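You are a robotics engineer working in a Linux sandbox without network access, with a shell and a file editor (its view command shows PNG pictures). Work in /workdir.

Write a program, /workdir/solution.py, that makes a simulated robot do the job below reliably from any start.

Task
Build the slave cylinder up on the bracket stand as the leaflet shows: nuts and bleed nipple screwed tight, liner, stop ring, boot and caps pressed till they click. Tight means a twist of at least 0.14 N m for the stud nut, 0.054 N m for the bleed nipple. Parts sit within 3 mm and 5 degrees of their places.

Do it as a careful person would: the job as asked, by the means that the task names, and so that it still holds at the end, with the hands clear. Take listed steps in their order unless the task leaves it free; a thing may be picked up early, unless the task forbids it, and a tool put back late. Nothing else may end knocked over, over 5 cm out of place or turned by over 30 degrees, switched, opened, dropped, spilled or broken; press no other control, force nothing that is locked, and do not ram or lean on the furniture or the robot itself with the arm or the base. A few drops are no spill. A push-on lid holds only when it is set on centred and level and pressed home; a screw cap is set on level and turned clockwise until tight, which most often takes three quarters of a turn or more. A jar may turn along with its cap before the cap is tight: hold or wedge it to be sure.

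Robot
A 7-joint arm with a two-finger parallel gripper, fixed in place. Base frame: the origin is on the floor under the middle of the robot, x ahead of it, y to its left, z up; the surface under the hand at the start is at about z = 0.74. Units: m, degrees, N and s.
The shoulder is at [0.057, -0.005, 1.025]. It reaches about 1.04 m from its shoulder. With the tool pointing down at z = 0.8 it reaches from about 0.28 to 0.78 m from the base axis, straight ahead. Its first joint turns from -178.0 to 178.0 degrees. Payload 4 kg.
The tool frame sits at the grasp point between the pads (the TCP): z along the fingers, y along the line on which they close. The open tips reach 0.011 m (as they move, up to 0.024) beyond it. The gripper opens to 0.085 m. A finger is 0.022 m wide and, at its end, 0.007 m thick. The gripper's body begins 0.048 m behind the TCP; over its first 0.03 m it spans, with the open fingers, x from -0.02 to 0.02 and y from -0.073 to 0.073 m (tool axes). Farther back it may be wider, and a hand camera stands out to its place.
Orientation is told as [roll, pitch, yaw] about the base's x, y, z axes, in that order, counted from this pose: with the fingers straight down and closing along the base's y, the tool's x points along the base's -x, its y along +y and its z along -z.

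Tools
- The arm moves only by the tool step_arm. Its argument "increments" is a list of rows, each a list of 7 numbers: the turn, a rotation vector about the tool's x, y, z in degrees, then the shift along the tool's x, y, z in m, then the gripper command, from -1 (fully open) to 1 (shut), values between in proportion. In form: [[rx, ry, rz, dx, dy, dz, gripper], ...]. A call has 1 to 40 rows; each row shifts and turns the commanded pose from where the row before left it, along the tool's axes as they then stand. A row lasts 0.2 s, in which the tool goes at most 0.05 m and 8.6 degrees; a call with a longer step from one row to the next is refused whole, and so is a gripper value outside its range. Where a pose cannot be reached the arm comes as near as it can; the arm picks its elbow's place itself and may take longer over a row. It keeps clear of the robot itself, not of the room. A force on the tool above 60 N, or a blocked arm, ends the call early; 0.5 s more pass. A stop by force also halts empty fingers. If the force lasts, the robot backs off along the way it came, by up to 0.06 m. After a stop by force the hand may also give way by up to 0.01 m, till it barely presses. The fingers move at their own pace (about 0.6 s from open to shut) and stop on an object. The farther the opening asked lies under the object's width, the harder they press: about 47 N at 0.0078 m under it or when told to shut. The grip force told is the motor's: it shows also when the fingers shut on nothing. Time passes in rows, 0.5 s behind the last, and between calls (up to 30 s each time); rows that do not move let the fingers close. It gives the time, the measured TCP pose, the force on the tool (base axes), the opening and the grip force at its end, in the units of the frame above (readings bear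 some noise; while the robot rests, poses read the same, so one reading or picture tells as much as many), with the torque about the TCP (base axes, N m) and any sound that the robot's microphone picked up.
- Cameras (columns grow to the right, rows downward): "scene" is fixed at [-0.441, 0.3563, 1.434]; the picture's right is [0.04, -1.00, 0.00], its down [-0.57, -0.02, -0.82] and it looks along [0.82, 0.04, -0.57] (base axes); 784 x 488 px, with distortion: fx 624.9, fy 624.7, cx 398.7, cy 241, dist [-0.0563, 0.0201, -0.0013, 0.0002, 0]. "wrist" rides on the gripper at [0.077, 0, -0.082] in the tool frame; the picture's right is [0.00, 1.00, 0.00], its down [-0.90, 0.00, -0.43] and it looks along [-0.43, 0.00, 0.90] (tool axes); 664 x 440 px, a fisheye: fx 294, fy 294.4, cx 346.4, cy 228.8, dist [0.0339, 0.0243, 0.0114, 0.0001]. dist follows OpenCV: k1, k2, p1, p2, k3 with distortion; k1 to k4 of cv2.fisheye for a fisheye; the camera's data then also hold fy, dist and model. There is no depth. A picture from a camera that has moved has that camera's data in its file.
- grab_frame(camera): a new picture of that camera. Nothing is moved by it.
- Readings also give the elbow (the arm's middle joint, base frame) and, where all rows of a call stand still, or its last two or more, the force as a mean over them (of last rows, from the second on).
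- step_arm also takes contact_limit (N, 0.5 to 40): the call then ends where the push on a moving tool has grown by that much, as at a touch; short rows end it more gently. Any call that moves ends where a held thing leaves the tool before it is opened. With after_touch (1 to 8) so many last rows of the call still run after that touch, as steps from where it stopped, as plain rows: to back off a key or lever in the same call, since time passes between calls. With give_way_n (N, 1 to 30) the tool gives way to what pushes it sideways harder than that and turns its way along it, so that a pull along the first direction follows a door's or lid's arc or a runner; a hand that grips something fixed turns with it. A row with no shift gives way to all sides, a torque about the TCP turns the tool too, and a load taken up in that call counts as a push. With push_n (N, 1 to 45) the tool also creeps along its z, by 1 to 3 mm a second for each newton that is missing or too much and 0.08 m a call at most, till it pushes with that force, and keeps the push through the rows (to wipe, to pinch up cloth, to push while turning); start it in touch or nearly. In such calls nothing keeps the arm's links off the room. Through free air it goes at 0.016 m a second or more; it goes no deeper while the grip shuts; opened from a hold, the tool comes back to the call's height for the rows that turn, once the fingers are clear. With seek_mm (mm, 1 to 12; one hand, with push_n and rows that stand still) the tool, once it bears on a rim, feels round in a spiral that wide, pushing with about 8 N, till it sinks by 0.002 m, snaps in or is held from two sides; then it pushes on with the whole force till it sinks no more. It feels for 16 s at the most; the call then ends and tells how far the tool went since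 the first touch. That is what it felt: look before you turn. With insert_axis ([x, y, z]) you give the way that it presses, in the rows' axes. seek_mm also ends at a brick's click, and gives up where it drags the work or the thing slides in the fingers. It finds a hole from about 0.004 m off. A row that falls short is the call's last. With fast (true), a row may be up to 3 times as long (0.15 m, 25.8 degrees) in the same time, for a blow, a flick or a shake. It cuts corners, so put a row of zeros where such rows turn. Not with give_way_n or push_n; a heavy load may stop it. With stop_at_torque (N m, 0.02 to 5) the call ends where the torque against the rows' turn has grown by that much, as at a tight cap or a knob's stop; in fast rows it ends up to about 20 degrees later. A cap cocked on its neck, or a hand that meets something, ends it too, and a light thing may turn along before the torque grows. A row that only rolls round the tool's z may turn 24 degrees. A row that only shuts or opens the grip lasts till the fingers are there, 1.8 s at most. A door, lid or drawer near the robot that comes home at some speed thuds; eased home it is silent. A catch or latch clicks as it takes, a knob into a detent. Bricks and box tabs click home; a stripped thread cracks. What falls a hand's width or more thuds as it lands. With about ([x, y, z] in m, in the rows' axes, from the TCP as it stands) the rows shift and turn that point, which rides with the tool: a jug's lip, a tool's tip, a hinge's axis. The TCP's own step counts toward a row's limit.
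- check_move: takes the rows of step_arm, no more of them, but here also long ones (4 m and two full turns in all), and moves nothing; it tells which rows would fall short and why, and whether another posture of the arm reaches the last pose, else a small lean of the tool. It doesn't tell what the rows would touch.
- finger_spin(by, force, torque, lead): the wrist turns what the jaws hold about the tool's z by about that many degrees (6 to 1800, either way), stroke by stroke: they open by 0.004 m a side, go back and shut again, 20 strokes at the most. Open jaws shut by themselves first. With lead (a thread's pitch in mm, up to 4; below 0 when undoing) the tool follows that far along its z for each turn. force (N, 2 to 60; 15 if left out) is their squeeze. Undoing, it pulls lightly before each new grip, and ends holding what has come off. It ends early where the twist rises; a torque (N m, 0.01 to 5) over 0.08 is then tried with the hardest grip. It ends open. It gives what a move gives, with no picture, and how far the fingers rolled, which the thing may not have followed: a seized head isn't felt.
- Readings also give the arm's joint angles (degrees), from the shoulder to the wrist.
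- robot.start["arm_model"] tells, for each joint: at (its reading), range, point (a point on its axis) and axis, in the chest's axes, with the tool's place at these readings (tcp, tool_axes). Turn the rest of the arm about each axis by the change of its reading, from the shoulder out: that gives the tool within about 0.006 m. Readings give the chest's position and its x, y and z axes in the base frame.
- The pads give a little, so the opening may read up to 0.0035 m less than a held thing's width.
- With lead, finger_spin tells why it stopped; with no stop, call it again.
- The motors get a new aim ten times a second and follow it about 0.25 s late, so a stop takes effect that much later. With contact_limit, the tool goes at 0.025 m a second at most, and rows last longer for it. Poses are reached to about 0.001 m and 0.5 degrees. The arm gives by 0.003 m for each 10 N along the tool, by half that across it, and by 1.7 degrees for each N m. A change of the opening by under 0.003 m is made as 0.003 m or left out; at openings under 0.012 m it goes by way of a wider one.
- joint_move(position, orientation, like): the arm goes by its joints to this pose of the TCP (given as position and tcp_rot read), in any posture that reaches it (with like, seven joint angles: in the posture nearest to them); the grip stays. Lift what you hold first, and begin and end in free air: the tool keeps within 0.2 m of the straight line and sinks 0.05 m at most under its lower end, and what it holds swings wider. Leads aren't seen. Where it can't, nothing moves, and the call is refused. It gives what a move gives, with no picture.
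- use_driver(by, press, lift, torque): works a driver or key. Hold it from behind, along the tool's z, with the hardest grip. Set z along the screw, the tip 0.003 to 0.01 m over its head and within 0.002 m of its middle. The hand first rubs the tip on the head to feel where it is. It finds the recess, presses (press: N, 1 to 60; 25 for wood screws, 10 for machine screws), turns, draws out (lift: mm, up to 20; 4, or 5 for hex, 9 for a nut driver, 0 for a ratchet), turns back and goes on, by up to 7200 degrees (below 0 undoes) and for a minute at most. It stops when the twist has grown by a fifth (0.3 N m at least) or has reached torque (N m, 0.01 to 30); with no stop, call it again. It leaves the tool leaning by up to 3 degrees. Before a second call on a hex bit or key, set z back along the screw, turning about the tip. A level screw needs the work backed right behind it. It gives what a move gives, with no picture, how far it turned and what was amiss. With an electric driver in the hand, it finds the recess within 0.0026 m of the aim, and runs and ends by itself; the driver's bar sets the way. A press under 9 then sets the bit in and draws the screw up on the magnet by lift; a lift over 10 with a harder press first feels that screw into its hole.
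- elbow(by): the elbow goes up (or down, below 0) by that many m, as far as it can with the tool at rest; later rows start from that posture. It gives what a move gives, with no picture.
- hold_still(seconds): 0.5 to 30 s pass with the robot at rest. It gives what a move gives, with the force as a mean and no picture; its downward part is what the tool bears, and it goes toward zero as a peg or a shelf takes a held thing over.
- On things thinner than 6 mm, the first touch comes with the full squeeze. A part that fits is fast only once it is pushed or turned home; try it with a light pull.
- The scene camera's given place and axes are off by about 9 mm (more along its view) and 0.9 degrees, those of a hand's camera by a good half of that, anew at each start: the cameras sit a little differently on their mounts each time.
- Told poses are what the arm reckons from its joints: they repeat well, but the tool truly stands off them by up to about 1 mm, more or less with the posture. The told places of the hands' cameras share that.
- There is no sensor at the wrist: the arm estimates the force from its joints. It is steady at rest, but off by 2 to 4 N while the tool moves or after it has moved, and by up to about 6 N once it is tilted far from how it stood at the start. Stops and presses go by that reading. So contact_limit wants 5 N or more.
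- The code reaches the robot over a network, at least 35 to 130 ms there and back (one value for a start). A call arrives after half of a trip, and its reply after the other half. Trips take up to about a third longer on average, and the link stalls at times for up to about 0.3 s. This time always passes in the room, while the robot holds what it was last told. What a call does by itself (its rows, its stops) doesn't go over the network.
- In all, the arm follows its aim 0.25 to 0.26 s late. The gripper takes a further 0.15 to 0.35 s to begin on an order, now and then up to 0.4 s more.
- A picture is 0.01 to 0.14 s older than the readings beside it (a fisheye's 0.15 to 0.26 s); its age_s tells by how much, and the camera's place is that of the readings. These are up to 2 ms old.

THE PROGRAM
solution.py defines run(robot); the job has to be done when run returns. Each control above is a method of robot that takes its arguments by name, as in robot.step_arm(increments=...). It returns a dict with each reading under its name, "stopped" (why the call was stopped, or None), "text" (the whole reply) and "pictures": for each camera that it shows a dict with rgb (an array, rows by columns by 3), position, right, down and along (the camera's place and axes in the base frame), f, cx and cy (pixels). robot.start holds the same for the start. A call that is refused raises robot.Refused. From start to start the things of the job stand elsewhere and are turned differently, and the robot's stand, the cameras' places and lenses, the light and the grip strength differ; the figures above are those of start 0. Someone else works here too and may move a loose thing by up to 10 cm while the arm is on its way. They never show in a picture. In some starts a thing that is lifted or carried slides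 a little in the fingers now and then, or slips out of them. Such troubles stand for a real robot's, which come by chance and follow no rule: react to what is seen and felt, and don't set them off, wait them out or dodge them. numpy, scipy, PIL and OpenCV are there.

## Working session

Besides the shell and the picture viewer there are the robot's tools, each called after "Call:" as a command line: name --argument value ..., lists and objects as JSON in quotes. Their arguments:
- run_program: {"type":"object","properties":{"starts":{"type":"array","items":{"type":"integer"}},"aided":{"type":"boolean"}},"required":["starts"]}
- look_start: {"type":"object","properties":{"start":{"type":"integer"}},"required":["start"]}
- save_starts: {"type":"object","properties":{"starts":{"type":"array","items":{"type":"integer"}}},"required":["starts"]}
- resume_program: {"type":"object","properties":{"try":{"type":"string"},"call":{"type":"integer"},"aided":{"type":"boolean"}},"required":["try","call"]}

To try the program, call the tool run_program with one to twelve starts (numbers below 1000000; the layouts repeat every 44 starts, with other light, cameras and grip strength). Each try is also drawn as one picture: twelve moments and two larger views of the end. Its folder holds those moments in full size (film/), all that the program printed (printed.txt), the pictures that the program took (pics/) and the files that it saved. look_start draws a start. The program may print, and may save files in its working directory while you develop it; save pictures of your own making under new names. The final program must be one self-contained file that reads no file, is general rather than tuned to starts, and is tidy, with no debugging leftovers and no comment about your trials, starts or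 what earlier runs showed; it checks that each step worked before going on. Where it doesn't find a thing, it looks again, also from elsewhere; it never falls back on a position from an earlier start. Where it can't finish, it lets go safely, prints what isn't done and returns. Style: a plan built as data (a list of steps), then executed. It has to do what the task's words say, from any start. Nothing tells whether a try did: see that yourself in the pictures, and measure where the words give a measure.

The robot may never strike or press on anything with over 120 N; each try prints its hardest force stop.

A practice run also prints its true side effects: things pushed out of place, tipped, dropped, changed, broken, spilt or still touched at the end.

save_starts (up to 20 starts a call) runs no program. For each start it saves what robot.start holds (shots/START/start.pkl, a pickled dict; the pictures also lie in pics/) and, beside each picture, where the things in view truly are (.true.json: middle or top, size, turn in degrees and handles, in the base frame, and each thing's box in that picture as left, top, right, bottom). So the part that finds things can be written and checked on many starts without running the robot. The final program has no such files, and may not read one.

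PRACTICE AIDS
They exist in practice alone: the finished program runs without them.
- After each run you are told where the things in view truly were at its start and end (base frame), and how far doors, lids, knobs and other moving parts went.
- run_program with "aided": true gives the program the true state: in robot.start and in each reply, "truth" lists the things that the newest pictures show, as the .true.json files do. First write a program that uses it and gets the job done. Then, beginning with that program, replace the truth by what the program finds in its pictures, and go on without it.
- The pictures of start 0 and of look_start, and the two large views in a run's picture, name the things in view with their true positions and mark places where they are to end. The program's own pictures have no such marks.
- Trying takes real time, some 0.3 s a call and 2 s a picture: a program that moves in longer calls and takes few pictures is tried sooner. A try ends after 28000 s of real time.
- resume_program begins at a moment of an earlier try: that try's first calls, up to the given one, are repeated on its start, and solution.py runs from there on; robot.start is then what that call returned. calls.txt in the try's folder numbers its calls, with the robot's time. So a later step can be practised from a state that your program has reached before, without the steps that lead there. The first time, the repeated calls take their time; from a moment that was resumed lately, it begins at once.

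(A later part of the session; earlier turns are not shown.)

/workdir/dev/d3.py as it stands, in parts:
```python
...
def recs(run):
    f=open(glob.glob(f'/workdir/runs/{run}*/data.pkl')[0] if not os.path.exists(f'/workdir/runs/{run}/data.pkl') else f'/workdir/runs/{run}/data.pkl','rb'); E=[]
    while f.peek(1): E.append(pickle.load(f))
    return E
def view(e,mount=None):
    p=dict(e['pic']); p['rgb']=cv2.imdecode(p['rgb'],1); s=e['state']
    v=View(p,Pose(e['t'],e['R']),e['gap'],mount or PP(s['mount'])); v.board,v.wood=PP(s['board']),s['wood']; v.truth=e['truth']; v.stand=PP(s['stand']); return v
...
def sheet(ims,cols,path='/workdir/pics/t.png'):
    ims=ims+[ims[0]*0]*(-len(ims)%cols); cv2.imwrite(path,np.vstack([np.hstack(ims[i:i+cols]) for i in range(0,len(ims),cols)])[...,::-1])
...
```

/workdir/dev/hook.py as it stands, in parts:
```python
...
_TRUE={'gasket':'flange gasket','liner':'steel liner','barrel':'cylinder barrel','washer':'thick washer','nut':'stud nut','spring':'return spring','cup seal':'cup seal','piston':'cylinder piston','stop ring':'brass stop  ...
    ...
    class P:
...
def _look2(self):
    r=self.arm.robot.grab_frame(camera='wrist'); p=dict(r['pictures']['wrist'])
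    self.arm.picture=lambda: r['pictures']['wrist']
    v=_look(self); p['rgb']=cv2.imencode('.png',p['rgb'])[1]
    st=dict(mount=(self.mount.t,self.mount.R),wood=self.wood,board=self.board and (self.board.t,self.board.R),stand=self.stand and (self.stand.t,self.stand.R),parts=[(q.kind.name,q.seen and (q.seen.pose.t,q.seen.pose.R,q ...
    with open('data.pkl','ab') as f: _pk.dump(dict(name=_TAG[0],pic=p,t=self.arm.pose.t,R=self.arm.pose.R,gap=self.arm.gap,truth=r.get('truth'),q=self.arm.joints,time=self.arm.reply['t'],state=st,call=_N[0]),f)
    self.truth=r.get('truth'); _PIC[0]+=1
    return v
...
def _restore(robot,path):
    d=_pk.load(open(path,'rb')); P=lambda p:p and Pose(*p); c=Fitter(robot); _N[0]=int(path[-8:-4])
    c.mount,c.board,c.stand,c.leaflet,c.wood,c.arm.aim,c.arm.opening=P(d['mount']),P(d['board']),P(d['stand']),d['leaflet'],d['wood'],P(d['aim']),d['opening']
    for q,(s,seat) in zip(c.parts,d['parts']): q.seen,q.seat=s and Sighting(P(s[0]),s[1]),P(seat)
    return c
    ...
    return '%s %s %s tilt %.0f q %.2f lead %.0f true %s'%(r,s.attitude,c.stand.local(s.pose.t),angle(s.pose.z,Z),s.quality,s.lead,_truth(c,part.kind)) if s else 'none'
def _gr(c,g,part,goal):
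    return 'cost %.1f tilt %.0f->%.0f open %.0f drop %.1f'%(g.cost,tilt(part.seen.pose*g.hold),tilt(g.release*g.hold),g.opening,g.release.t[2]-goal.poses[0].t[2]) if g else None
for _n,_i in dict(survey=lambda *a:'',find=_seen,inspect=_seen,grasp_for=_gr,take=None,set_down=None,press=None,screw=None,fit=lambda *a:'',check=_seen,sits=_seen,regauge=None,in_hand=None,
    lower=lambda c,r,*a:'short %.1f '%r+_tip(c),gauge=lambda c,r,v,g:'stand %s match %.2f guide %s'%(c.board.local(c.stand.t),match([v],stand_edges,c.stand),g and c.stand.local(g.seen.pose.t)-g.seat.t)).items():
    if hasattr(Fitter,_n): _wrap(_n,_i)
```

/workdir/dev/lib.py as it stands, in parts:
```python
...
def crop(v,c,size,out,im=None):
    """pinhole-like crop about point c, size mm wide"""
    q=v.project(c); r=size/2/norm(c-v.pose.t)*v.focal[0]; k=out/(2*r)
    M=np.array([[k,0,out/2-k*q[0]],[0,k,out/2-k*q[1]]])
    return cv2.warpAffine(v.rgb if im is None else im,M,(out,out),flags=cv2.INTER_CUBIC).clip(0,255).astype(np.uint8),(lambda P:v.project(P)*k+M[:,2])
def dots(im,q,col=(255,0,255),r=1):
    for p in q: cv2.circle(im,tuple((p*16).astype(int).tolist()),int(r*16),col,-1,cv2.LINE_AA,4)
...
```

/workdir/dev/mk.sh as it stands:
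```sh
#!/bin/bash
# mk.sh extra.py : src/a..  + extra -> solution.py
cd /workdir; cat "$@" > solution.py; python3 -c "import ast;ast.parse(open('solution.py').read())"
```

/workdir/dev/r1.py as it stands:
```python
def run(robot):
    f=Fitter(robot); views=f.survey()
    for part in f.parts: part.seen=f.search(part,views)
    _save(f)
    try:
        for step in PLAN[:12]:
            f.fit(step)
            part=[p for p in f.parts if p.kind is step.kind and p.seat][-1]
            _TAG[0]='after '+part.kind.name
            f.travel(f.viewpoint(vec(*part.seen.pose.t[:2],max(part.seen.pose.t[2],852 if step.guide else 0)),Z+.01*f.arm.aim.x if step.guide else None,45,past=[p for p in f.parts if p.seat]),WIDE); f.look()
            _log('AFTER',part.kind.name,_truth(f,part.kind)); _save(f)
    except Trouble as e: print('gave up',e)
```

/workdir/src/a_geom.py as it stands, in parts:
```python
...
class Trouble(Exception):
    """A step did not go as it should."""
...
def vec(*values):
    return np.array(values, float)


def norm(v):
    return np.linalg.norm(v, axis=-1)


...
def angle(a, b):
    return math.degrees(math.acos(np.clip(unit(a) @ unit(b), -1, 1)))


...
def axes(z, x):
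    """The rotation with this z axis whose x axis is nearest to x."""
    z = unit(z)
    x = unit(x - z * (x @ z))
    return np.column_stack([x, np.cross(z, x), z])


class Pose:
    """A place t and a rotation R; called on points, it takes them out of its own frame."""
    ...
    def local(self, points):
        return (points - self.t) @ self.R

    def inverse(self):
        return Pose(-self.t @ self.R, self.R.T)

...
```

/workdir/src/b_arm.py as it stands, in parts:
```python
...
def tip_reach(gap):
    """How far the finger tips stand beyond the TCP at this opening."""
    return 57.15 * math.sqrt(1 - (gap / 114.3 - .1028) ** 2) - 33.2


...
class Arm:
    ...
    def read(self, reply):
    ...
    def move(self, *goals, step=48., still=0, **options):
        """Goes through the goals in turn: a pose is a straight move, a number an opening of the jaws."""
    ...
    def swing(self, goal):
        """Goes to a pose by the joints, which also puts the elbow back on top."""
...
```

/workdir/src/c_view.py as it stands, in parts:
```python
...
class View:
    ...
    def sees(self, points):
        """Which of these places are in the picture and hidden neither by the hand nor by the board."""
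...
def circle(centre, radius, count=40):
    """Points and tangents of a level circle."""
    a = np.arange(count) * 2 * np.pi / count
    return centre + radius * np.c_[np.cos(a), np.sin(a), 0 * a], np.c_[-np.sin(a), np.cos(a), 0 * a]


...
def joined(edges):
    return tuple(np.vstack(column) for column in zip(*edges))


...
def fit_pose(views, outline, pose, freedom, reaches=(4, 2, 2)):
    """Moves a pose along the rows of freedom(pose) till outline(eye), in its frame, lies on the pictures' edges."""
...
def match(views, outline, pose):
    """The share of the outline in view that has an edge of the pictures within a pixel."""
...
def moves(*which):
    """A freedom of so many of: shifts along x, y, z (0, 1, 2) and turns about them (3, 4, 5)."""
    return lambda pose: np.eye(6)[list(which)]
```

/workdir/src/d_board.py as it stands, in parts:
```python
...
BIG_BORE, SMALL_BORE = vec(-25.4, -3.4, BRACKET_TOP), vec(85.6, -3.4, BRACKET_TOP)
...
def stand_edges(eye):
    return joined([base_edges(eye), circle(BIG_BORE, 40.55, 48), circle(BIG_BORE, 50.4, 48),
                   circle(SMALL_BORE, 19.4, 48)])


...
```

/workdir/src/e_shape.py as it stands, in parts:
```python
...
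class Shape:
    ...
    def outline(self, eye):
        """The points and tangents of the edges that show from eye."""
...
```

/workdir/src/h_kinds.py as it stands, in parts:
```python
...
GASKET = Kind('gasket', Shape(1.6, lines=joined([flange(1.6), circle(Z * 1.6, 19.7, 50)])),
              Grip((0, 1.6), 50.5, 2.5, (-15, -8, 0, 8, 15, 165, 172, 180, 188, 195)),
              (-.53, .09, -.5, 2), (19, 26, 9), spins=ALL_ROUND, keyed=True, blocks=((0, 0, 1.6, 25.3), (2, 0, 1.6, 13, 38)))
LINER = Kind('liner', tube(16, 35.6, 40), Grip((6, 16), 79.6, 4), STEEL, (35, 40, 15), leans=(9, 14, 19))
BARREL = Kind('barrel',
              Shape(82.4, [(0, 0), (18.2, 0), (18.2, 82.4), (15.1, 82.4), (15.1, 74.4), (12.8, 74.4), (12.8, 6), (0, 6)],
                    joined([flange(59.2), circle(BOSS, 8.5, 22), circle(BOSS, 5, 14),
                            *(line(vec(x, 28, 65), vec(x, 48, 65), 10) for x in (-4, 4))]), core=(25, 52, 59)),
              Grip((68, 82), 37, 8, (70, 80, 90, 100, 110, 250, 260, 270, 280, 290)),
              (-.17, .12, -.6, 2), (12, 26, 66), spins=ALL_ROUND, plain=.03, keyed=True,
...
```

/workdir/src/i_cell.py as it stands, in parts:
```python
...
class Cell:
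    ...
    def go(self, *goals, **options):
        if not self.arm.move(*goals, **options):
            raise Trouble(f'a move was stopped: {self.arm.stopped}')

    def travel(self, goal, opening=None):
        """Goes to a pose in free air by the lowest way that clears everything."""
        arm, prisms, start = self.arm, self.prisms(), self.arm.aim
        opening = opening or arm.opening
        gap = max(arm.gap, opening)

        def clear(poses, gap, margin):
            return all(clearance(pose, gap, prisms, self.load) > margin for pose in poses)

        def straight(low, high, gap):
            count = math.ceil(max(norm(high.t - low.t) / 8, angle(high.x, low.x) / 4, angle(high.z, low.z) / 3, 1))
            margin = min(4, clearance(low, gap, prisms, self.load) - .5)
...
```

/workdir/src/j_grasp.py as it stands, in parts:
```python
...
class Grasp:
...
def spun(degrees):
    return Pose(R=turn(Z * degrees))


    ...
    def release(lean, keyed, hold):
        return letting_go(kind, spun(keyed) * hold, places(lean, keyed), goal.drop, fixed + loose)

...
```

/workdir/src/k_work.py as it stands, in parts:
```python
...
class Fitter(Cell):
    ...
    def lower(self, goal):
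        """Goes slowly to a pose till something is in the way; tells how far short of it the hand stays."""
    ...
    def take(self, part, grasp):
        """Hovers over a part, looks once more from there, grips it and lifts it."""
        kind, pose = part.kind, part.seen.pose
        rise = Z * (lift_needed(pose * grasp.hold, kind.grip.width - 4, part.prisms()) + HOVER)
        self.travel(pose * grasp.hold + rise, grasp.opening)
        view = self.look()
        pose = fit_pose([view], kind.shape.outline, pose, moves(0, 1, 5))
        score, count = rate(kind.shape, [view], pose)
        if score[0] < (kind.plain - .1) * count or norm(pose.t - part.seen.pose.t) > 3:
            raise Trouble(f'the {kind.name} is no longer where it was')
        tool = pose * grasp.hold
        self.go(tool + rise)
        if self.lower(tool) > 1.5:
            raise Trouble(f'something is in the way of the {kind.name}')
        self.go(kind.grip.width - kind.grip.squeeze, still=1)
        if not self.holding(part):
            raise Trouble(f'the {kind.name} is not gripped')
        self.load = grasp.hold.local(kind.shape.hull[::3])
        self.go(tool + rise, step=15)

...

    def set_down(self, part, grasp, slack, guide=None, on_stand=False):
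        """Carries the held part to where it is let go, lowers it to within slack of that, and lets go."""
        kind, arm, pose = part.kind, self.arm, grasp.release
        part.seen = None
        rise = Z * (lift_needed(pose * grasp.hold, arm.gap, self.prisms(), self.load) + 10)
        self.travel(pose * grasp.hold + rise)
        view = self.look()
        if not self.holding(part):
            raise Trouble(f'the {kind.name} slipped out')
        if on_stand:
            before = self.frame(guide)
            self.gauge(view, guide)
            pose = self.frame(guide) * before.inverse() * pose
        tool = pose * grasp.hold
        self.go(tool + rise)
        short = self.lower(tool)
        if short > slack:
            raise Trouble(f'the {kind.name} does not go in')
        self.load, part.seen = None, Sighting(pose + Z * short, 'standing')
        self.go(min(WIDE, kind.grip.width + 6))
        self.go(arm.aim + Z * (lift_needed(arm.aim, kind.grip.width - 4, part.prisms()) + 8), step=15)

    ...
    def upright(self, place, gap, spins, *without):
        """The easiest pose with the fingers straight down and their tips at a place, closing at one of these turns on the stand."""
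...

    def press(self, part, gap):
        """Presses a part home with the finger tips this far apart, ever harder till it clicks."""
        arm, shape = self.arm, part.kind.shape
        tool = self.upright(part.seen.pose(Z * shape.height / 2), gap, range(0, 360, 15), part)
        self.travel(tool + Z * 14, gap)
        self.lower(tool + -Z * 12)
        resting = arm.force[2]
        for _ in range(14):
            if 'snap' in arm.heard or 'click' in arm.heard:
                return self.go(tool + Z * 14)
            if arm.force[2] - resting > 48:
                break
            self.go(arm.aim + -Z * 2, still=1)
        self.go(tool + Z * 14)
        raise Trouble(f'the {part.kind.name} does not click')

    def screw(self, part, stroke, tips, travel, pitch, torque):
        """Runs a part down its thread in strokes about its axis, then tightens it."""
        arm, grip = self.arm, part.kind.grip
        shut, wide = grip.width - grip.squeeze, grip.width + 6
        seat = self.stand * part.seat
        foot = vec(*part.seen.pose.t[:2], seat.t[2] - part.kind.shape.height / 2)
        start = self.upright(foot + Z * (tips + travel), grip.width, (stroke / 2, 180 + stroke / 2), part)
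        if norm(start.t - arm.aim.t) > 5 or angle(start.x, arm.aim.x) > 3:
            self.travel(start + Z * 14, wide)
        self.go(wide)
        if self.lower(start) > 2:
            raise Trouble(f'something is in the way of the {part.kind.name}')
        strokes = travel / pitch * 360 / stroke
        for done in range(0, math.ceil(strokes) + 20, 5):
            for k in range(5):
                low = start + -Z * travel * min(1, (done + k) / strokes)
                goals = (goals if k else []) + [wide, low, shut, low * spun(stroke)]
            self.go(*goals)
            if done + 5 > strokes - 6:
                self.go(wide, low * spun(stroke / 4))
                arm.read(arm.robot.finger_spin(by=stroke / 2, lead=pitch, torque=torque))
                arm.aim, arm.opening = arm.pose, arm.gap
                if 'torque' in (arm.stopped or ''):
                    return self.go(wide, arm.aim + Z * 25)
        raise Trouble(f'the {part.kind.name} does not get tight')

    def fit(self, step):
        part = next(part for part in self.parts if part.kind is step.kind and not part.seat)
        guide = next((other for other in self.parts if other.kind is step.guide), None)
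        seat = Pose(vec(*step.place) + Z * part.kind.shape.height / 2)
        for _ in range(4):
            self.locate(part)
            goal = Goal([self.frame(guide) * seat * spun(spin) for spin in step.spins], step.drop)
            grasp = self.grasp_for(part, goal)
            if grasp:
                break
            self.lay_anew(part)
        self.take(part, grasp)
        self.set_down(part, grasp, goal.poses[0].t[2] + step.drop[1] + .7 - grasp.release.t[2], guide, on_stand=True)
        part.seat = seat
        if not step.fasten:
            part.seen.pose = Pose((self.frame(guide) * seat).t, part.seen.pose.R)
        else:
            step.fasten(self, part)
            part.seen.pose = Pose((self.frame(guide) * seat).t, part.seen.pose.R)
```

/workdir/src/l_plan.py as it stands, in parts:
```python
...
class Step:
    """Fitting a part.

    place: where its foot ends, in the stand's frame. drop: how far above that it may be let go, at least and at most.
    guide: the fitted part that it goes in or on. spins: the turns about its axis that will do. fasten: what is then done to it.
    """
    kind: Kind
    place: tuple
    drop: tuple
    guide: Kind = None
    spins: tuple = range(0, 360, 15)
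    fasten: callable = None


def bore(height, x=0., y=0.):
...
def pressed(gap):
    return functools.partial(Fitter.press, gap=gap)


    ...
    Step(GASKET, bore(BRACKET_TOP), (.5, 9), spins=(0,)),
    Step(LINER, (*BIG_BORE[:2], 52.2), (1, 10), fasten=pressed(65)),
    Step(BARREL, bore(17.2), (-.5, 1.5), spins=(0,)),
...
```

Call:
resume_program --try "022_start3" --call 62 --aided true

```text
start 3: the program ran to its end; ended at 152 s after 33 calls; force stops 0; side effects: none; picture: runs/025_start3/film.png
truly, at the start (base frame, m): flange gasket middle [0.199, 0.628, 0.761], turned -45.0 degrees; cylinder barrel middle [0.205, 0.464, 0.793], turned -45.0 degrees; thick washer middle [0.12, 0.566, 0.761], turned -45.0 degrees; thick washer middle [0.156, 0.53, 0.761], turned -45.0 degrees; return spring middle [0.709, 0.184, 0.769], turned 13.0 degrees; cup seal middle [0.517, 0.025, 0.757], turned -139.0 degrees; cylinder piston middle [0.522, 0.189, 0.765], turned -55.0 degrees; clutch rod middle [0.672, 0.17, 0.789], turned -45.0 degrees; steel liner middle [0.279, 0.541, 0.76], turned -45.0 degrees; stud nut middle [0.081, 0.527, 0.763], turned -45.0 degrees; stud nut middle [0.117, 0.491, 0.763], turned -45.0 degrees; brass stop ring middle [0.556, 0.282, 0.756], turned 135.0 degrees; bleed nipple middle [0.601, 0.265, 0.758], turned -110.0 degrees; red dust cap middle [0.546, -0.073, 0.746], turned -91.0 degrees; rubber boot middle [0.668, 0.072, 0.77], turned -166.0 degrees; blue rod tip middle [0.636, 0.154, 0.76], turned -76.0 degrees
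truly, at the end (base frame, m): flange gasket middle [0.45, 0.325, 0.821], turned -45.0 degrees; cylinder barrel middle [0.205, 0.465, 0.793], turned -45.0 degrees; thick washer middle [0.12, 0.566, 0.761], turned -45.0 degrees; return spring middle [0.709, 0.184, 0.769], turned 13.0 degrees; cup seal middle [0.517, 0.025, 0.757], turned -139.0 degrees; cylinder piston middle [0.522, 0.19, 0.765], turned -55.0 degrees; clutch rod middle [0.672, 0.17, 0.789], turned -45.0 degrees; steel liner middle [0.369, 0.404, 0.813], turned 106.0 degrees; stud nut middle [0.081, 0.527, 0.763], turned -45.0 degrees; brass stop ring middle [0.557, 0.282, 0.756], turned 135.0 degrees; bleed nipple middle [0.601, 0.265, 0.758], turned -110.0 degrees; red dust cap middle [0.546, -0.073, 0.746], turned -91.0 degrees; rubber boot middle [0.668, 0.072, 0.77], turned -166.0 degrees; blue rod tip middle [0.637, 0.154, 0.76], turned -76.0 degrees; bracket stand middle [0.408, 0.366, 0.797], turned -45.0 degrees; slave cylinder job board middle [0.364, 0.322, 0.758], turned -45.0 degrees
0 tip [ 3.9 -3.  81.5] tilt 0 gap 0.0 sq 37 F [ 1.1 -0.7  2.6] stopped in row 3: the force on the tool changed by as much as was aske 
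tip [ 4.  -2.5 80.9] tilt 0 gap 0.0 sq 36 F [1.1 0.1 5.2]  
tip [ 4.2 -1.5 80.1] tilt 0 gap 0.0 sq 37 F [2.  0.9 9.7]  
tip [ 3.7 -4.  72.5] tilt 0 gap 0.0 sq 37 F [1.4 0.3 1.6]  
tip [ 4.2 -3.1 70.8] tilt 0 gap 0.0 sq 37 F [2.8 0.8 2.6]  
tip [ 4.1 -3.8 69.3] tilt 0 gap 0.0 sq 36 F [ 0.6 -1.1  5.4]  
tip [ 4.1 -3.9 69.2] tilt 0 gap 0.0 sq 36 F [-0.7 -2.3 11.6]  
tip [ 4.  -3.8 69.1] tilt 0 gap 0.0 sq 36 F [-1.9 -3.6 17. ]  
tip [ 4.1 -3.8 69.1] tilt 0 gap 0.0 sq 36 F [-2.8 -4.5 20.6]  
tip [ 4.1 -3.8 69. ] tilt 0 gap 0.0 sq 36 F [-4.  -5.8 25.8]  
tip [ 4.  -3.8 68.9] tilt 0 gap 0.0 sq 35 F [-5.3 -7.1 31.2]  
tip [ 4.  -3.8 68.9] tilt 1 gap 0.0 sq 36 F [-6.5 -8.4 36.5]  
tip [ 4.1 -3.8 68.8] tilt 1 gap 0.0 sq 36 F [-7.7 -9.6 41.9]  
[(array([-25.4,  -3.8,  65.3]), 7, 107.0)]
180 tip [-55.1  -3.2  77.8] tilt 0 gap 0.0 sq 37 F [ 1.2 -0.1  1.1] stopped in row 3: the force on the tool changed by as much as was aske 
tip [-55.   -4.   75.3] tilt 0 gap 0.0 sq 37 F [0.1 1.4 2.8]  
tip [-54.8  -4.2  71.8] tilt 0 gap 0.0 sq 37 F [0.1 0.1 0.3]  
tip [-55.3  -4.2  69.1] tilt 0 gap 0.0 sq 37 F [-0.3  1.2  3.4]  
tip [-55.6  -4.   67.8] tilt 0 gap 0.0 sq 37 F [-0.3  1.5  5. ]  
tip [-55.5  -3.6  67.6] tilt 0 gap 0.0 sq 36 F [-0.2 -0.2  9.2]  
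tip [-55.6  -3.6  67.5] tilt 0 gap 0.0 sq 36 F [-1.5 -2.  14.7]  
tip [-55.5  -3.6  67.5] tilt 0 gap 0.0 sq 36 F [-2.4 -3.5 20.1]  
tip [-55.4  -3.5  67.5] tilt 0 gap 0.0 sq 36 F [-3.3 -5.  25.2]  
tip [-55.3  -3.5  67.2] tilt 0 gap 0.0 sq 36 F [-4.2 -6.4 30.5]  
tip [-55.3  -3.3  67.2] tilt 1 gap 0.0 sq 36 F [-5.  -7.9 35.7]  
tip [-55.3  -3.2  67.1] tilt 1 gap 0.0 sq 36 F [-5.5 -8.5 40.5]  
[(array([-25.4,  -3.8,  60.3]), 0, 106.0)]
```

```bash
cd /workdir/dev; cat > t_h.py <<'E'
from d3 import *
ims=[]
for s in (3,4,6,8):
    E=recs(f'022_start{s}'); e=E[13]; v=view(e); tool=v.tool
    st=fit_pose([v],stand_edges,v.stand,moves(0,1,2,5),(6,3,2,2)); st2=fit_pose([v],stand_edges,v.stand,moves(0,1,5),(6,3,2,2))
    bore=fit_pose([v],lambda eye:joined([circle(BIG_BORE,40.55,80),circle(BIG_BORE,50.4,80)]),st,moves(0,1,2),(3,2,2))
    p0=Pose(tool((0,0,tip_reach(79.6)+.5)),axes(Z,X))
    p=fit_pose([v],LINER.shape.outline,p0,moves(0,1,2),(5,3,2,2)); p2=fit_pose([v],LINER.shape.outline,p0,moves(0,1),(5,3,2,2))
    print(s,'toolx in stand',st.R.T@tool.x,'hold',tool.local(p.t),tool.local(p2.t),'bore',tool.local(st(BIG_BORE)),tool.local(st2(BIG_BORE)),tool.local(bore(BIG_BORE)),'m %.2f'%match([v],LINER.shape.outline,p))
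    im,pr=crop(v,p.t-Z*10,150,600); P=p(LINER.shape.outline(p.local(v.pose.t))[0]); dots(im,pr(P[v.sees(P)]),r=.8); dots(im,pr(st(stand_edges(st.local(v.pose.t))[0])),(0,255,0),.8); ims.append(im)
sheet(ims,2)
E
python3 t_h.py
```

```text
3 toolx in stand [0.97 0.26 0.  ] hold [-0.    0.21 11.51] [-0.68  0.4  13.29] bore [-0.03  0.38 31.69] [-0.07  0.39 31.98] [-0.06  0.31 31.76] m 0.70
4 toolx in stand [ 0.96  0.27 -0.  ] hold [ 0.47  1.   11.88] [ 0.1   1.02 13.29] bore [-1.3   0.46 31.55] [-1.36  0.54 32.12] [-1.03  0.67 31.06] m 0.64
6 toolx in stand [ 0.97  0.26 -0.  ] hold [-0.07  0.51 12.28] [-0.42  0.56 13.29] bore [ 0.32 -0.12 31.4 ] [ 0.08  0.13 32.15] [ 0.08 -0.13 31.84] m 0.64
8 toolx in stand [ 0.96  0.27 -0.  ] hold [-0.64  0.51 11.34] [-1.22  0.56 13.29] bore [-0.73  0.06 29.57] [-1.06  0.35 31.46] [-0.69  0.06 29.53] m 0.67
```

View /workdir/pics/t.png

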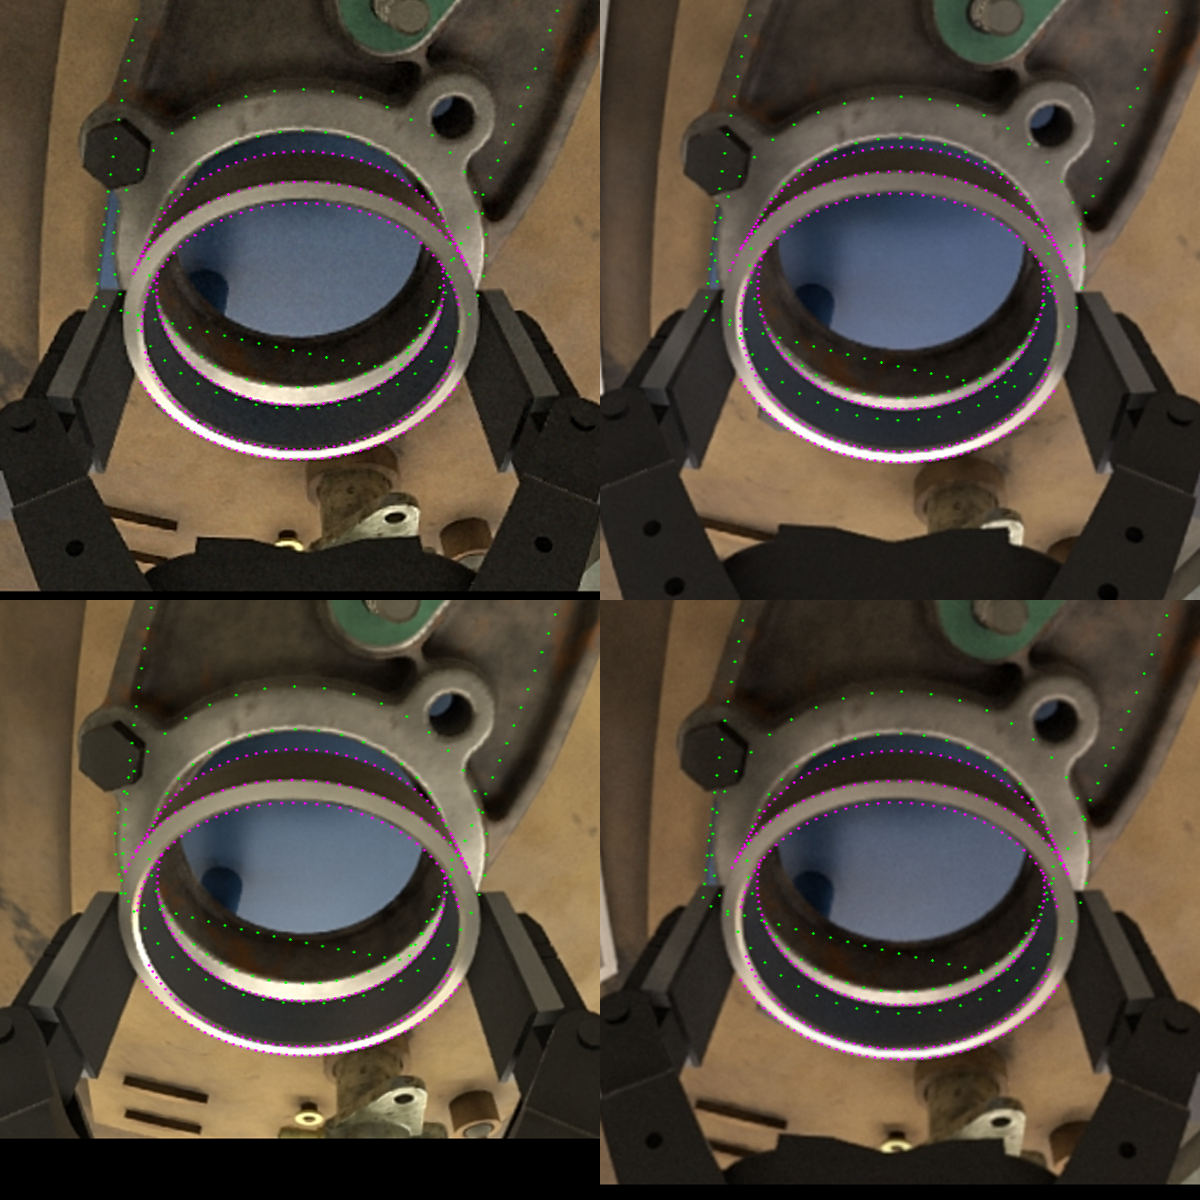

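```bash
cd /workdir; cat > dev/e20.py <<'E'
def run(robot):
    f=_restore(robot,'/workdir/runs/022_start3/state0042.pkl'); a=f.arm; a.opening=75.6
    def err(g): 
        return '%s %s'%(np.round(f.stand.R.T@(a.pose.t-g.t),2).tolist(),np.round(f.stand.R.T@Rotation.from_matrix(a.pose.R@g.R.T).as_rotvec(degrees=True),2).tolist())
    # re-anchor the commanded pose
    g=Pose(a.pose.t+Z*60,a.pose.R); a.swing(g); print('swing',err(g))
    for name,step,n,d in (('down2',2,6,-2),('up',48,1,30),('down 6/3',3,4,-6),('up',48,1,24)):
        for k in range(n):
            g=g+Z*d; a.move(g,step=step); print(name,err(g))
    off=0*Z
    for k in range(6):
        g=g+-Z*4; a.move(g+off,step=2); print('servo',err(g)); off=off+(g.t-a.pose.t)
    for k in range(4):
        a.move(g+off); print('still',err(g)); off=off+(g.t-a.pose.t)
    for k in range(3):
        g=g+-Z*4; a.move(g+off,step=2,contact_limit=6); print('cl',err(g),a.force)
    for k in range(3):
        a.move(still=3); print('wait',err(g),a.force)
E
dev/mk.sh src/*.py dev/hook.py dev/e20.py
```

```text
(no output)
```

Call:
resume_program --try "022_start3" --call 58

```text
start 3: the program ran to its end; ended at 140 s after 29 calls; force stops 0; side effects: slave liner is still touched; picture: runs/026_start3/film.png
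truly, at the start (base frame, m): flange gasket middle [0.199, 0.628, 0.761], turned -45.0 degrees; cylinder barrel middle [0.205, 0.464, 0.793], turned -45.0 degrees; thick washer middle [0.12, 0.566, 0.761], turned -45.0 degrees; thick washer middle [0.156, 0.53, 0.761], turned -45.0 degrees; return spring middle [0.709, 0.184, 0.769], turned 13.0 degrees; cup seal middle [0.517, 0.025, 0.757], turned -139.0 degrees; cylinder piston middle [0.522, 0.189, 0.765], turned -55.0 degrees; clutch rod middle [0.672, 0.17, 0.789], turned -45.0 degrees; steel liner middle [0.279, 0.541, 0.76], turned -45.0 degrees; stud nut middle [0.081, 0.527, 0.763], turned -45.0 degrees; stud nut middle [0.117, 0.491, 0.763], turned -45.0 degrees; brass stop ring middle [0.556, 0.282, 0.756], turned 135.0 degrees; bleed nipple middle [0.601, 0.265, 0.758], turned -110.0 degrees; red dust cap middle [0.546, -0.073, 0.746], turned -91.0 degrees; rubber boot middle [0.668, 0.072, 0.77], turned -166.0 degrees; blue rod tip middle [0.636, 0.154, 0.76], turned -76.0 degrees
truly, at the end (base frame, m): flange gasket middle [0.45, 0.324, 0.821], turned -45.0 degrees; cylinder barrel middle [0.205, 0.464, 0.793], turned -45.0 degrees; thick washer middle [0.12, 0.566, 0.761], turned -45.0 degrees; thick washer middle [0.156, 0.53, 0.761], turned -45.0 degrees; return spring middle [0.709, 0.184, 0.769], turned 13.0 degrees; cup seal middle [0.517, 0.025, 0.757], turned -139.0 degrees; cylinder piston middle [0.522, 0.189, 0.765], turned -55.0 degrees; clutch rod middle [0.672, 0.17, 0.789], turned -45.0 degrees; steel liner middle [0.37, 0.404, 0.883], turned 105.0 degrees; stud nut middle [0.081, 0.527, 0.763], turned -45.0 degrees; stud nut middle [0.117, 0.491, 0.763], turned -45.0 degrees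; brass stop ring middle [0.557, 0.282, 0.756], turned 135.0 degrees; bleed nipple middle [0.601, 0.265, 0.758], turned -110.0 degrees; red dust cap middle [0.546, -0.073, 0.746], turned -91.0 degrees; rubber boot middle [0.668, 0.072, 0.77], turned -166.0 degrees; blue rod tip middle [0.636, 0.154, 0.76], turned -76.0 degrees
swing [-0.14, -0.14, 0.7] [0.0, 0.0, 0.0]
down2 [-0.07, 0.21, 0.0] [-0.1, -0.03, -0.0]
down2 [-0.14, 0.0, -0.1] [0.0, 0.0, 0.0]
down2 [0.21, -0.21, 0.0] [-0.1, -0.03, -0.0]
down2 [0.0, 0.14, -0.2] [0.0, 0.0, 0.0]
down2 [0.21, 0.35, 0.0] [0.0, 0.0, 0.0]
down2 [0.14, 0.28, -0.2] [0.0, 0.0, 0.0]
up [0.21, 0.07, -0.2] [-0.1, -0.03, -0.0]
down 6/3 [0.21, 0.49, -0.6] [0.0, 0.0, 0.0]
down 6/3 [0.42, -0.0, -0.1] [0.0, 0.0, 0.0]
down 6/3 [-0.57, 0.14, -0.3] [0.0, 0.0, 0.0]
down 6/3 [0.28, -0.28, -0.3] [-0.1, -0.03, -0.0]
up [0.21, -0.5, 0.0] [0.0, 0.0, 0.0]
servo [0.07, 0.64, -0.1] [-0.1, -0.03, -0.0]
servo [0.14, -0.0, 0.7] [0.0, 0.0, 0.0]
servo [0.35, -0.64, -0.8] [-0.1, -0.03, -0.0]
servo [-0.71, 0.14, 0.3] [0.0, 0.0, 0.0]
servo [0.35, -0.21, -0.5] [-0.1, -0.03, -0.0]
servo [0.35, -0.21, 0.5] [-0.1, -0.03, -0.0]
still [-0.78, -0.21, 0.1] [0.0, 0.0, 0.0]
still [0.35, 0.92, -0.5] [-0.1, -0.03, -0.0]
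still [0.49, 0.07, 0.4] [0.0, 0.0, 0.0]
still [-0.57, -0.42, -0.1] [0.0, 0.0, 0.0]
cl [0.42, 0.28, 0.2] [0.0, 0.0, 0.0] [1.2 0.5 0.5]
cl [0.07, -0.49, -0.9] [-0.1, -0.03, -0.0] [ 2.  -0.1 -0.7]
cl [-0.14, -0.28, -0.4] [-0.1, -0.03, -0.0] [ 2.9 -0.5  0.2]
wait [-0.14, -0.14, -0.1] [0.0, 0.0, 0.0] [ 2.9 -0.6  0.2]
wait [-0.14, -0.14, -0.2] [0.0, 0.0, 0.0] [ 2.9 -0.6  0.1]
wait [-0.21, -0.21, -0.2] [0.0, 0.0, 0.0] [ 2.9 -0.5  0.1]
```

```bash
cd /workdir; python3 - <<'E'
def sub(f,a,b):
    s=open(f).read(); assert a in s,(f,a); open(f,'w').write(s.replace(a,b))
sub('src/i_cell.py','''        if not self.arm.move(*goals, **options):
            raise Trouble(f'a move was stopped: {self.arm.stopped}')
''','''        """Moves through the goals. An empty hand goes on where the robot takes a thing that it touched for lost."""
        arm = self.arm
        if not arm.move(*goals, **options) and self.load is None and 'left the tool' in arm.stopped:
            arm.move(goals[-1], **options)
        if arm.stopped:
            raise Trouble(f'a move was stopped: {arm.stopped}')
''')
s=open('src/k_work.py').read()
a=s.index('    def press(self'); b=s.index('    def screw(')
s=s[:a]+'''    def press(self, part, gap, spins=range(0, 360, 15)):
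        """Presses a part home with the finger tips this far apart, ever harder till it clicks."""
        arm, shape = self.arm, part.kind.shape
        home = vec(*part.seen.pose.t[:2], (self.stand * part.seat).t[2] + shape.height / 2)
        tool = self.upright(home, gap, spins, part)
        above = Pose(vec(*home[:2], max(part.seen.pose.t[2] + shape.height / 2, home[2]) + 14 + tip_reach(gap)), tool.R)
        self.travel(above, gap)
        resting = arm.force
        self.lower(tool)
        for _ in range(35):
            push = arm.force - resting
            if arm.heard or push[2] > 50 or arm.pose.t[2] < tool.t[2] - 4:
                break
            aside = push[:2] - np.clip(push[:2], -2, 2)
            arm.move(arm.aim + vec(*.15 * aside, -2), still=1)
        clicked = arm.heard
        self.go(above)
        if not clicked:
            raise Trouble(f'the {part.kind.name} does not click')

'''+s[b:]
s=s.replace("def set_down(self, part, grasp, slack, guide=None, on_stand=False):","def set_down(self, part, grasp, slack, guide=None, on_stand=False, sway=0):")
s=s.replace('''        self.go(tool + rise)
        short = self.lower(tool)
''','''        self.go(tool + rise)
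        if sway:
            self.go(tool + Z * (sway + 3), step=8)
            self.go(*(tool + (Z * (sway + 1.5 - .6 * k) + tool.x * 1.3 * (-1) ** k) for k in range(8)), step=1)
        short = self.lower(tool)
''')
s=s.replace("guide, on_stand=True)","guide, on_stand=True,\n                      sway=step.rim and goal.poses[0].t[2] + step.rim - grasp.release.t[2])")
s=s.replace('''            for k in range(5):
                low = start + -Z * travel * min(1, (done + k) / strokes)
                goals = (goals if k else []) + [wide, low, shut, low * spun(stroke)]
            self.go(*goals)
            if done + 5 > strokes - 6:
                self.go(wide, low * spun(stroke / 4))
''','''            levels = [start + -Z * travel * min(1, (done + k) / strokes) for k in range(5)]
            self.go(*(goal for level in levels for goal in (wide, level, shut, level * spun(stroke))))
            if done + 5 > strokes - 6:
                self.go(wide, levels[-1] * spun(stroke / 4))
''')
open('src/k_work.py','w').write(s)
sub('src/i_cell.py',"opening = opening or arm.opening","opening = arm.opening if opening is None else opening")
sub('src/l_plan.py',"    fasten: callable = None\n","    fasten: callable = None\n    rim: float = 0\n")
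sub('src/l_plan.py',"(1, 10), fasten=pressed(65)),","(1, 8), fasten=pressed(65), rim=16),")
sub('dev/hook.py',"gauge=lambda c,r,v,g:'stand %s match %.2f guide %s'%(c.board.local(c.stand.t),match([v],stand_edges,c.stand),g and c.stand.local(g.seen.pose.t)-g.seat.t))","gauge=lambda c,r,v,g:'stand %s match %.2f guide %s INHAND %s'%(c.board.local(c.stand.t),match([v],stand_edges,c.stand),g and c.stand.local(g.seen.pose.t)-g.seat.t,_inhand(c)))")
sub('dev/hook.py',"def _gr(c,g,part,goal):\n","""_G=[None]
def _inhand(c):
    part,g=_G[0]; exp=c.arm.pose*g.hold.inverse(); T=[t for t in (c.truth or []) if t['name']==_TRUE[part.kind.name]]
    if not T: return ''
    t=min(T,key=lambda t:norm(vec(*t['centre'])*1000-exp.t)); d=(vec(*t['centre'])*1000-exp.t)
    return '%s tilt %s/%.0f%s'%(d@c.arm.pose.R,t['tilt'],angle(exp.z,Z),' SLID' if norm(d)>2.5 and part.kind not in(GASKET,BARREL) else '')
def _gr(c,g,part,goal):
    if g: _G[0]=part,g
""")
sub('dev/hook.py',"hold=getattr(self,'hold',None) and (self.hold.t,self.hold.R))","hold=_G[0] and (_G[0][0].kind.name,_G[0][1].hold.t,_G[0][1].hold.R))")
E
dev/mk.sh src/*.py dev/hook.py dev/r1.py
```

```text
(no output)
```

Call:
run_program --starts '[3,4,6,8]' --aided true

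```text
start 3: the program ran to its end; ended at 84 s after 38 calls; force stops 0; side effects: slave gasket is still touched; picture: runs/027_start3/film.png
truly, at the start (base frame, m): flange gasket middle [0.199, 0.628, 0.761], turned -45.0 degrees; cylinder barrel middle [0.205, 0.464, 0.793], turned -45.0 degrees; thick washer middle [0.12, 0.566, 0.761], turned -45.0 degrees; thick washer middle [0.156, 0.53, 0.761], turned -45.0 degrees; return spring middle [0.709, 0.184, 0.769], turned 13.0 degrees; cup seal middle [0.517, 0.025, 0.757], turned -139.0 degrees; cylinder piston middle [0.522, 0.189, 0.765], turned -55.0 degrees; clutch rod middle [0.672, 0.17, 0.789], turned -45.0 degrees; steel liner middle [0.279, 0.541, 0.76], turned -45.0 degrees; stud nut middle [0.081, 0.527, 0.763], turned -45.0 degrees; stud nut middle [0.117, 0.491, 0.763], turned -45.0 degrees; brass stop ring middle [0.556, 0.282, 0.756], turned 135.0 degrees; bleed nipple middle [0.601, 0.265, 0.758], turned -110.0 degrees; red dust cap middle [0.546, -0.073, 0.746], turned -91.0 degrees; rubber boot middle [0.668, 0.072, 0.77], turned -166.0 degrees; blue rod tip middle [0.636, 0.154, 0.76], turned -76.0 degrees
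truly, at the end (base frame, m): flange gasket middle [0.447, 0.327, 0.843], turned 137.0 degrees; cylinder barrel middle [0.205, 0.464, 0.793], turned -45.0 degrees; thick washer middle [0.12, 0.566, 0.761], turned -45.0 degrees; thick washer middle [0.156, 0.53, 0.761], turned -45.0 degrees; return spring middle [0.709, 0.184, 0.769], turned 13.0 degrees; cup seal middle [0.517, 0.025, 0.757], turned -139.0 degrees; cylinder piston middle [0.522, 0.19, 0.765], turned -55.0 degrees; clutch rod middle [0.672, 0.17, 0.789], turned -45.0 degrees; steel liner middle [0.279, 0.541, 0.76], turned -45.0 degrees; stud nut middle [0.081, 0.527, 0.763], turned -45.0 degrees; stud nut middle [0.117, 0.491, 0.763], turned -45.0 degrees; brass stop ring middle [0.556, 0.282, 0.756], turned 135.0 degrees; bleed nipple middle [0.601, 0.265, 0.758], turned -110.0 degrees; red dust cap middle [0.546, -0.073, 0.746], turned -91.0 degrees; rubber boot middle [0.668, 0.072, 0.77], turned -166.0 degrees; blue rod tip middle [0.636, 0.154, 0.76], turned -76.0 degrees
gave up the gasket does not go in

start 4: the program ran to its end; ended at 218 s after 115 calls; force stops 0; side effects: slave washer0 is still touched; picture: runs/027_start4/film.png
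truly, at the start (base frame, m): flange gasket middle [0.235, 0.663, 0.761], turned -45.0 degrees; cylinder barrel middle [0.241, 0.5, 0.793], turned -45.0 degrees; thick washer middle [0.156, 0.601, 0.761], turned -45.0 degrees; thick washer middle [0.191, 0.566, 0.761], turned -45.0 degrees; return spring middle [0.576, 0.177, 0.769], turned 24.0 degrees; cup seal middle [0.564, 0.071, 0.757], turned -27.0 degrees; cylinder piston middle [0.624, 0.262, 0.765], turned -148.0 degrees; clutch rod middle [0.707, 0.205, 0.789], turned -45.0 degrees; steel liner middle [0.315, 0.576, 0.76], turned -45.0 degrees; stud nut middle [0.117, 0.562, 0.763], turned -45.0 degrees; stud nut middle [0.152, 0.527, 0.763], turned -45.0 degrees; brass stop ring middle [0.572, 0.295, 0.756], turned 112.0 degrees; bleed nipple middle [0.538, 0.044, 0.758], turned -169.0 degrees; red dust cap middle [0.605, 0.37, 0.758], turned 133.0 degrees; rubber boot middle [0.691, 0.1, 0.77], turned 149.0 degrees; blue rod tip middle [0.764, 0.21, 0.76], turned -11.0 degrees
truly, at the end (base frame, m): flange gasket middle [0.485, 0.36, 0.821], turned -45.0 degrees; cylinder barrel middle [0.487, 0.362, 0.81], turned -46.0 degrees; thick washer middle [0.514, 0.331, 0.842], turned 105.0 degrees; thick washer middle [0.191, 0.566, 0.761], turned -45.0 degrees; return spring middle [0.576, 0.177, 0.769], turned 24.0 degrees; cup seal middle [0.564, 0.071, 0.757], turned -27.0 degrees; cylinder piston middle [0.624, 0.262, 0.765], turned -148.0 degrees; clutch rod middle [0.707, 0.205, 0.789], turned -45.0 degrees; steel liner middle [0.405, 0.44, 0.812], turned 105.0 degrees; stud nut middle [0.117, 0.562, 0.763], turned -45.0 degrees; stud nut middle [0.152, 0.527, 0.763], turned -45.0 degrees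; brass stop ring middle [0.572, 0.295, 0.756], turned 112.0 degrees; bleed nipple middle [0.538, 0.044, 0.758], turned -169.0 degrees; red dust cap middle [0.605, 0.37, 0.758], turned 134.0 degrees; rubber boot middle [0.691, 0.1, 0.77], turned 149.0 degrees; bracket stand middle [0.443, 0.401, 0.797], turned -45.0 degrees
gave up the washer does not go in

start 6: the program ran to its end; ended at 177 s after 91 calls; force stops 0; side effects: slave barrel is still touched; picture: runs/027_start6/film.png
truly, at the start (base frame, m): flange gasket middle [0.199, 0.628, 0.761], turned -45.0 degrees; cylinder barrel middle [0.205, 0.464, 0.793], turned -45.0 degrees; thick washer middle [0.12, 0.566, 0.761], turned -45.0 degrees; thick washer middle [0.156, 0.53, 0.761], turned -45.0 degrees; return spring middle [0.713, 0.126, 0.769], turned -163.0 degrees; cup seal middle [0.662, 0.096, 0.757], turned -129.0 degrees; cylinder piston middle [0.45, 0.093, 0.765], turned 40.0 degrees; clutch rod middle [0.672, 0.17, 0.789], turned -45.0 degrees; steel liner middle [0.298, 0.559, 0.76], turned 50.0 degrees; stud nut middle [0.081, 0.527, 0.763], turned -45.0 degrees; stud nut middle [0.117, 0.491, 0.763], turned -45.0 degrees; brass stop ring middle [0.651, 0.216, 0.756], turned -11.0 degrees; bleed nipple middle [0.56, 0.112, 0.758], turned -78.0 degrees; red dust cap middle [0.482, 0.225, 0.758], turned -55.0 degrees; rubber boot middle [0.598, 0.177, 0.77], turned -93.0 degrees; blue rod tip middle [0.637, 0.036, 0.76], turned -72.0 degrees
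truly, at the end (base frame, m): flange gasket middle [0.45, 0.324, 0.821], turned -45.0 degrees; cylinder barrel middle [0.444, 0.325, 0.831], turned 129.0 degrees; thick washer middle [0.12, 0.566, 0.761], turned -45.0 degrees; thick washer middle [0.156, 0.53, 0.761], turned -45.0 degrees; return spring middle [0.713, 0.126, 0.769], turned -163.0 degrees; cup seal middle [0.662, 0.096, 0.757], turned -129.0 degrees; cylinder piston middle [0.45, 0.093, 0.765], turned 40.0 degrees; clutch rod middle [0.672, 0.17, 0.789], turned -45.0 degrees; steel liner middle [0.369, 0.404, 0.812], turned -159.0 degrees; stud nut middle [0.081, 0.527, 0.763], turned -45.0 degrees; stud nut middle [0.117, 0.491, 0.763], turned -45.0 degrees; brass stop ring middle [0.651, 0.216, 0.756], turned -11.0 degrees; bleed nipple middle [0.56, 0.112, 0.758], turned -78.0 degrees; red dust cap middle [0.482, 0.225, 0.758], turned -55.0 degrees; rubber boot middle [0.598, 0.177, 0.77], turned -93.0 degrees; blue rod tip middle [0.637, 0.036, 0.76], turned -72.0 degrees
gave up the barrel does not go in

start 8: the program ran to its end; ended at 155 s after 87 calls; force stops 0; side effects: none; picture: runs/027_start8/film.png
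truly, at the start (base frame, m): flange gasket middle [0.164, 0.734, 0.761], turned -45.0 degrees; cylinder barrel middle [0.17, 0.57, 0.793], turned -45.0 degrees; thick washer middle [0.085, 0.672, 0.761], turned -45.0 degrees; thick washer middle [0.12, 0.636, 0.761], turned -45.0 degrees; return spring middle [0.55, 0.293, 0.769], turned -166.0 degrees; cup seal middle [0.641, 0.181, 0.757], turned 13.0 degrees; cylinder piston middle [0.449, 0.136, 0.765], turned -165.0 degrees; clutch rod middle [0.636, 0.276, 0.789], turned -45.0 degrees; steel liner middle [0.258, 0.639, 0.76], turned 126.0 degrees; stud nut middle [0.046, 0.633, 0.763], turned -45.0 degrees; stud nut middle [0.081, 0.598, 0.763], turned -45.0 degrees; brass stop ring middle [0.683, 0.26, 0.756], turned -44.0 degrees; bleed nipple middle [0.591, 0.112, 0.746], turned 156.0 degrees; red dust cap middle [0.553, 0.146, 0.758], turned 22.0 degrees; rubber boot middle [0.519, 0.078, 0.77], turned 159.0 degrees; blue rod tip middle [0.634, 0.333, 0.76], turned -17.0 degrees
truly, at the end (base frame, m): flange gasket middle [0.414, 0.431, 0.821], turned -45.0 degrees; cylinder barrel middle [0.17, 0.571, 0.793], turned -45.0 degrees; thick washer middle [0.085, 0.672, 0.761], turned -45.0 degrees; thick washer middle [0.12, 0.637, 0.761], turned -45.0 degrees; return spring middle [0.55, 0.293, 0.769], turned -166.0 degrees; cup seal middle [0.641, 0.181, 0.757], turned 13.0 degrees; cylinder piston middle [0.449, 0.137, 0.765], turned -165.0 degrees; clutch rod middle [0.636, 0.276, 0.789], turned -45.0 degrees; steel liner middle [0.334, 0.511, 0.821], turned -84.0 degrees; stud nut middle [0.046, 0.633, 0.763], turned -45.0 degrees; stud nut middle [0.081, 0.598, 0.763], turned -45.0 degrees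; brass stop ring middle [0.683, 0.26, 0.756], turned -44.0 degrees; bleed nipple middle [0.591, 0.112, 0.746], turned 156.0 degrees; red dust cap middle [0.553, 0.146, 0.758], turned 22.0 degrees; rubber boot middle [0.519, 0.078, 0.77], turned 159.0 degrees; blue rod tip middle [0.634, 0.333, 0.76], turned -17.0 degrees
gave up the liner does not click
```

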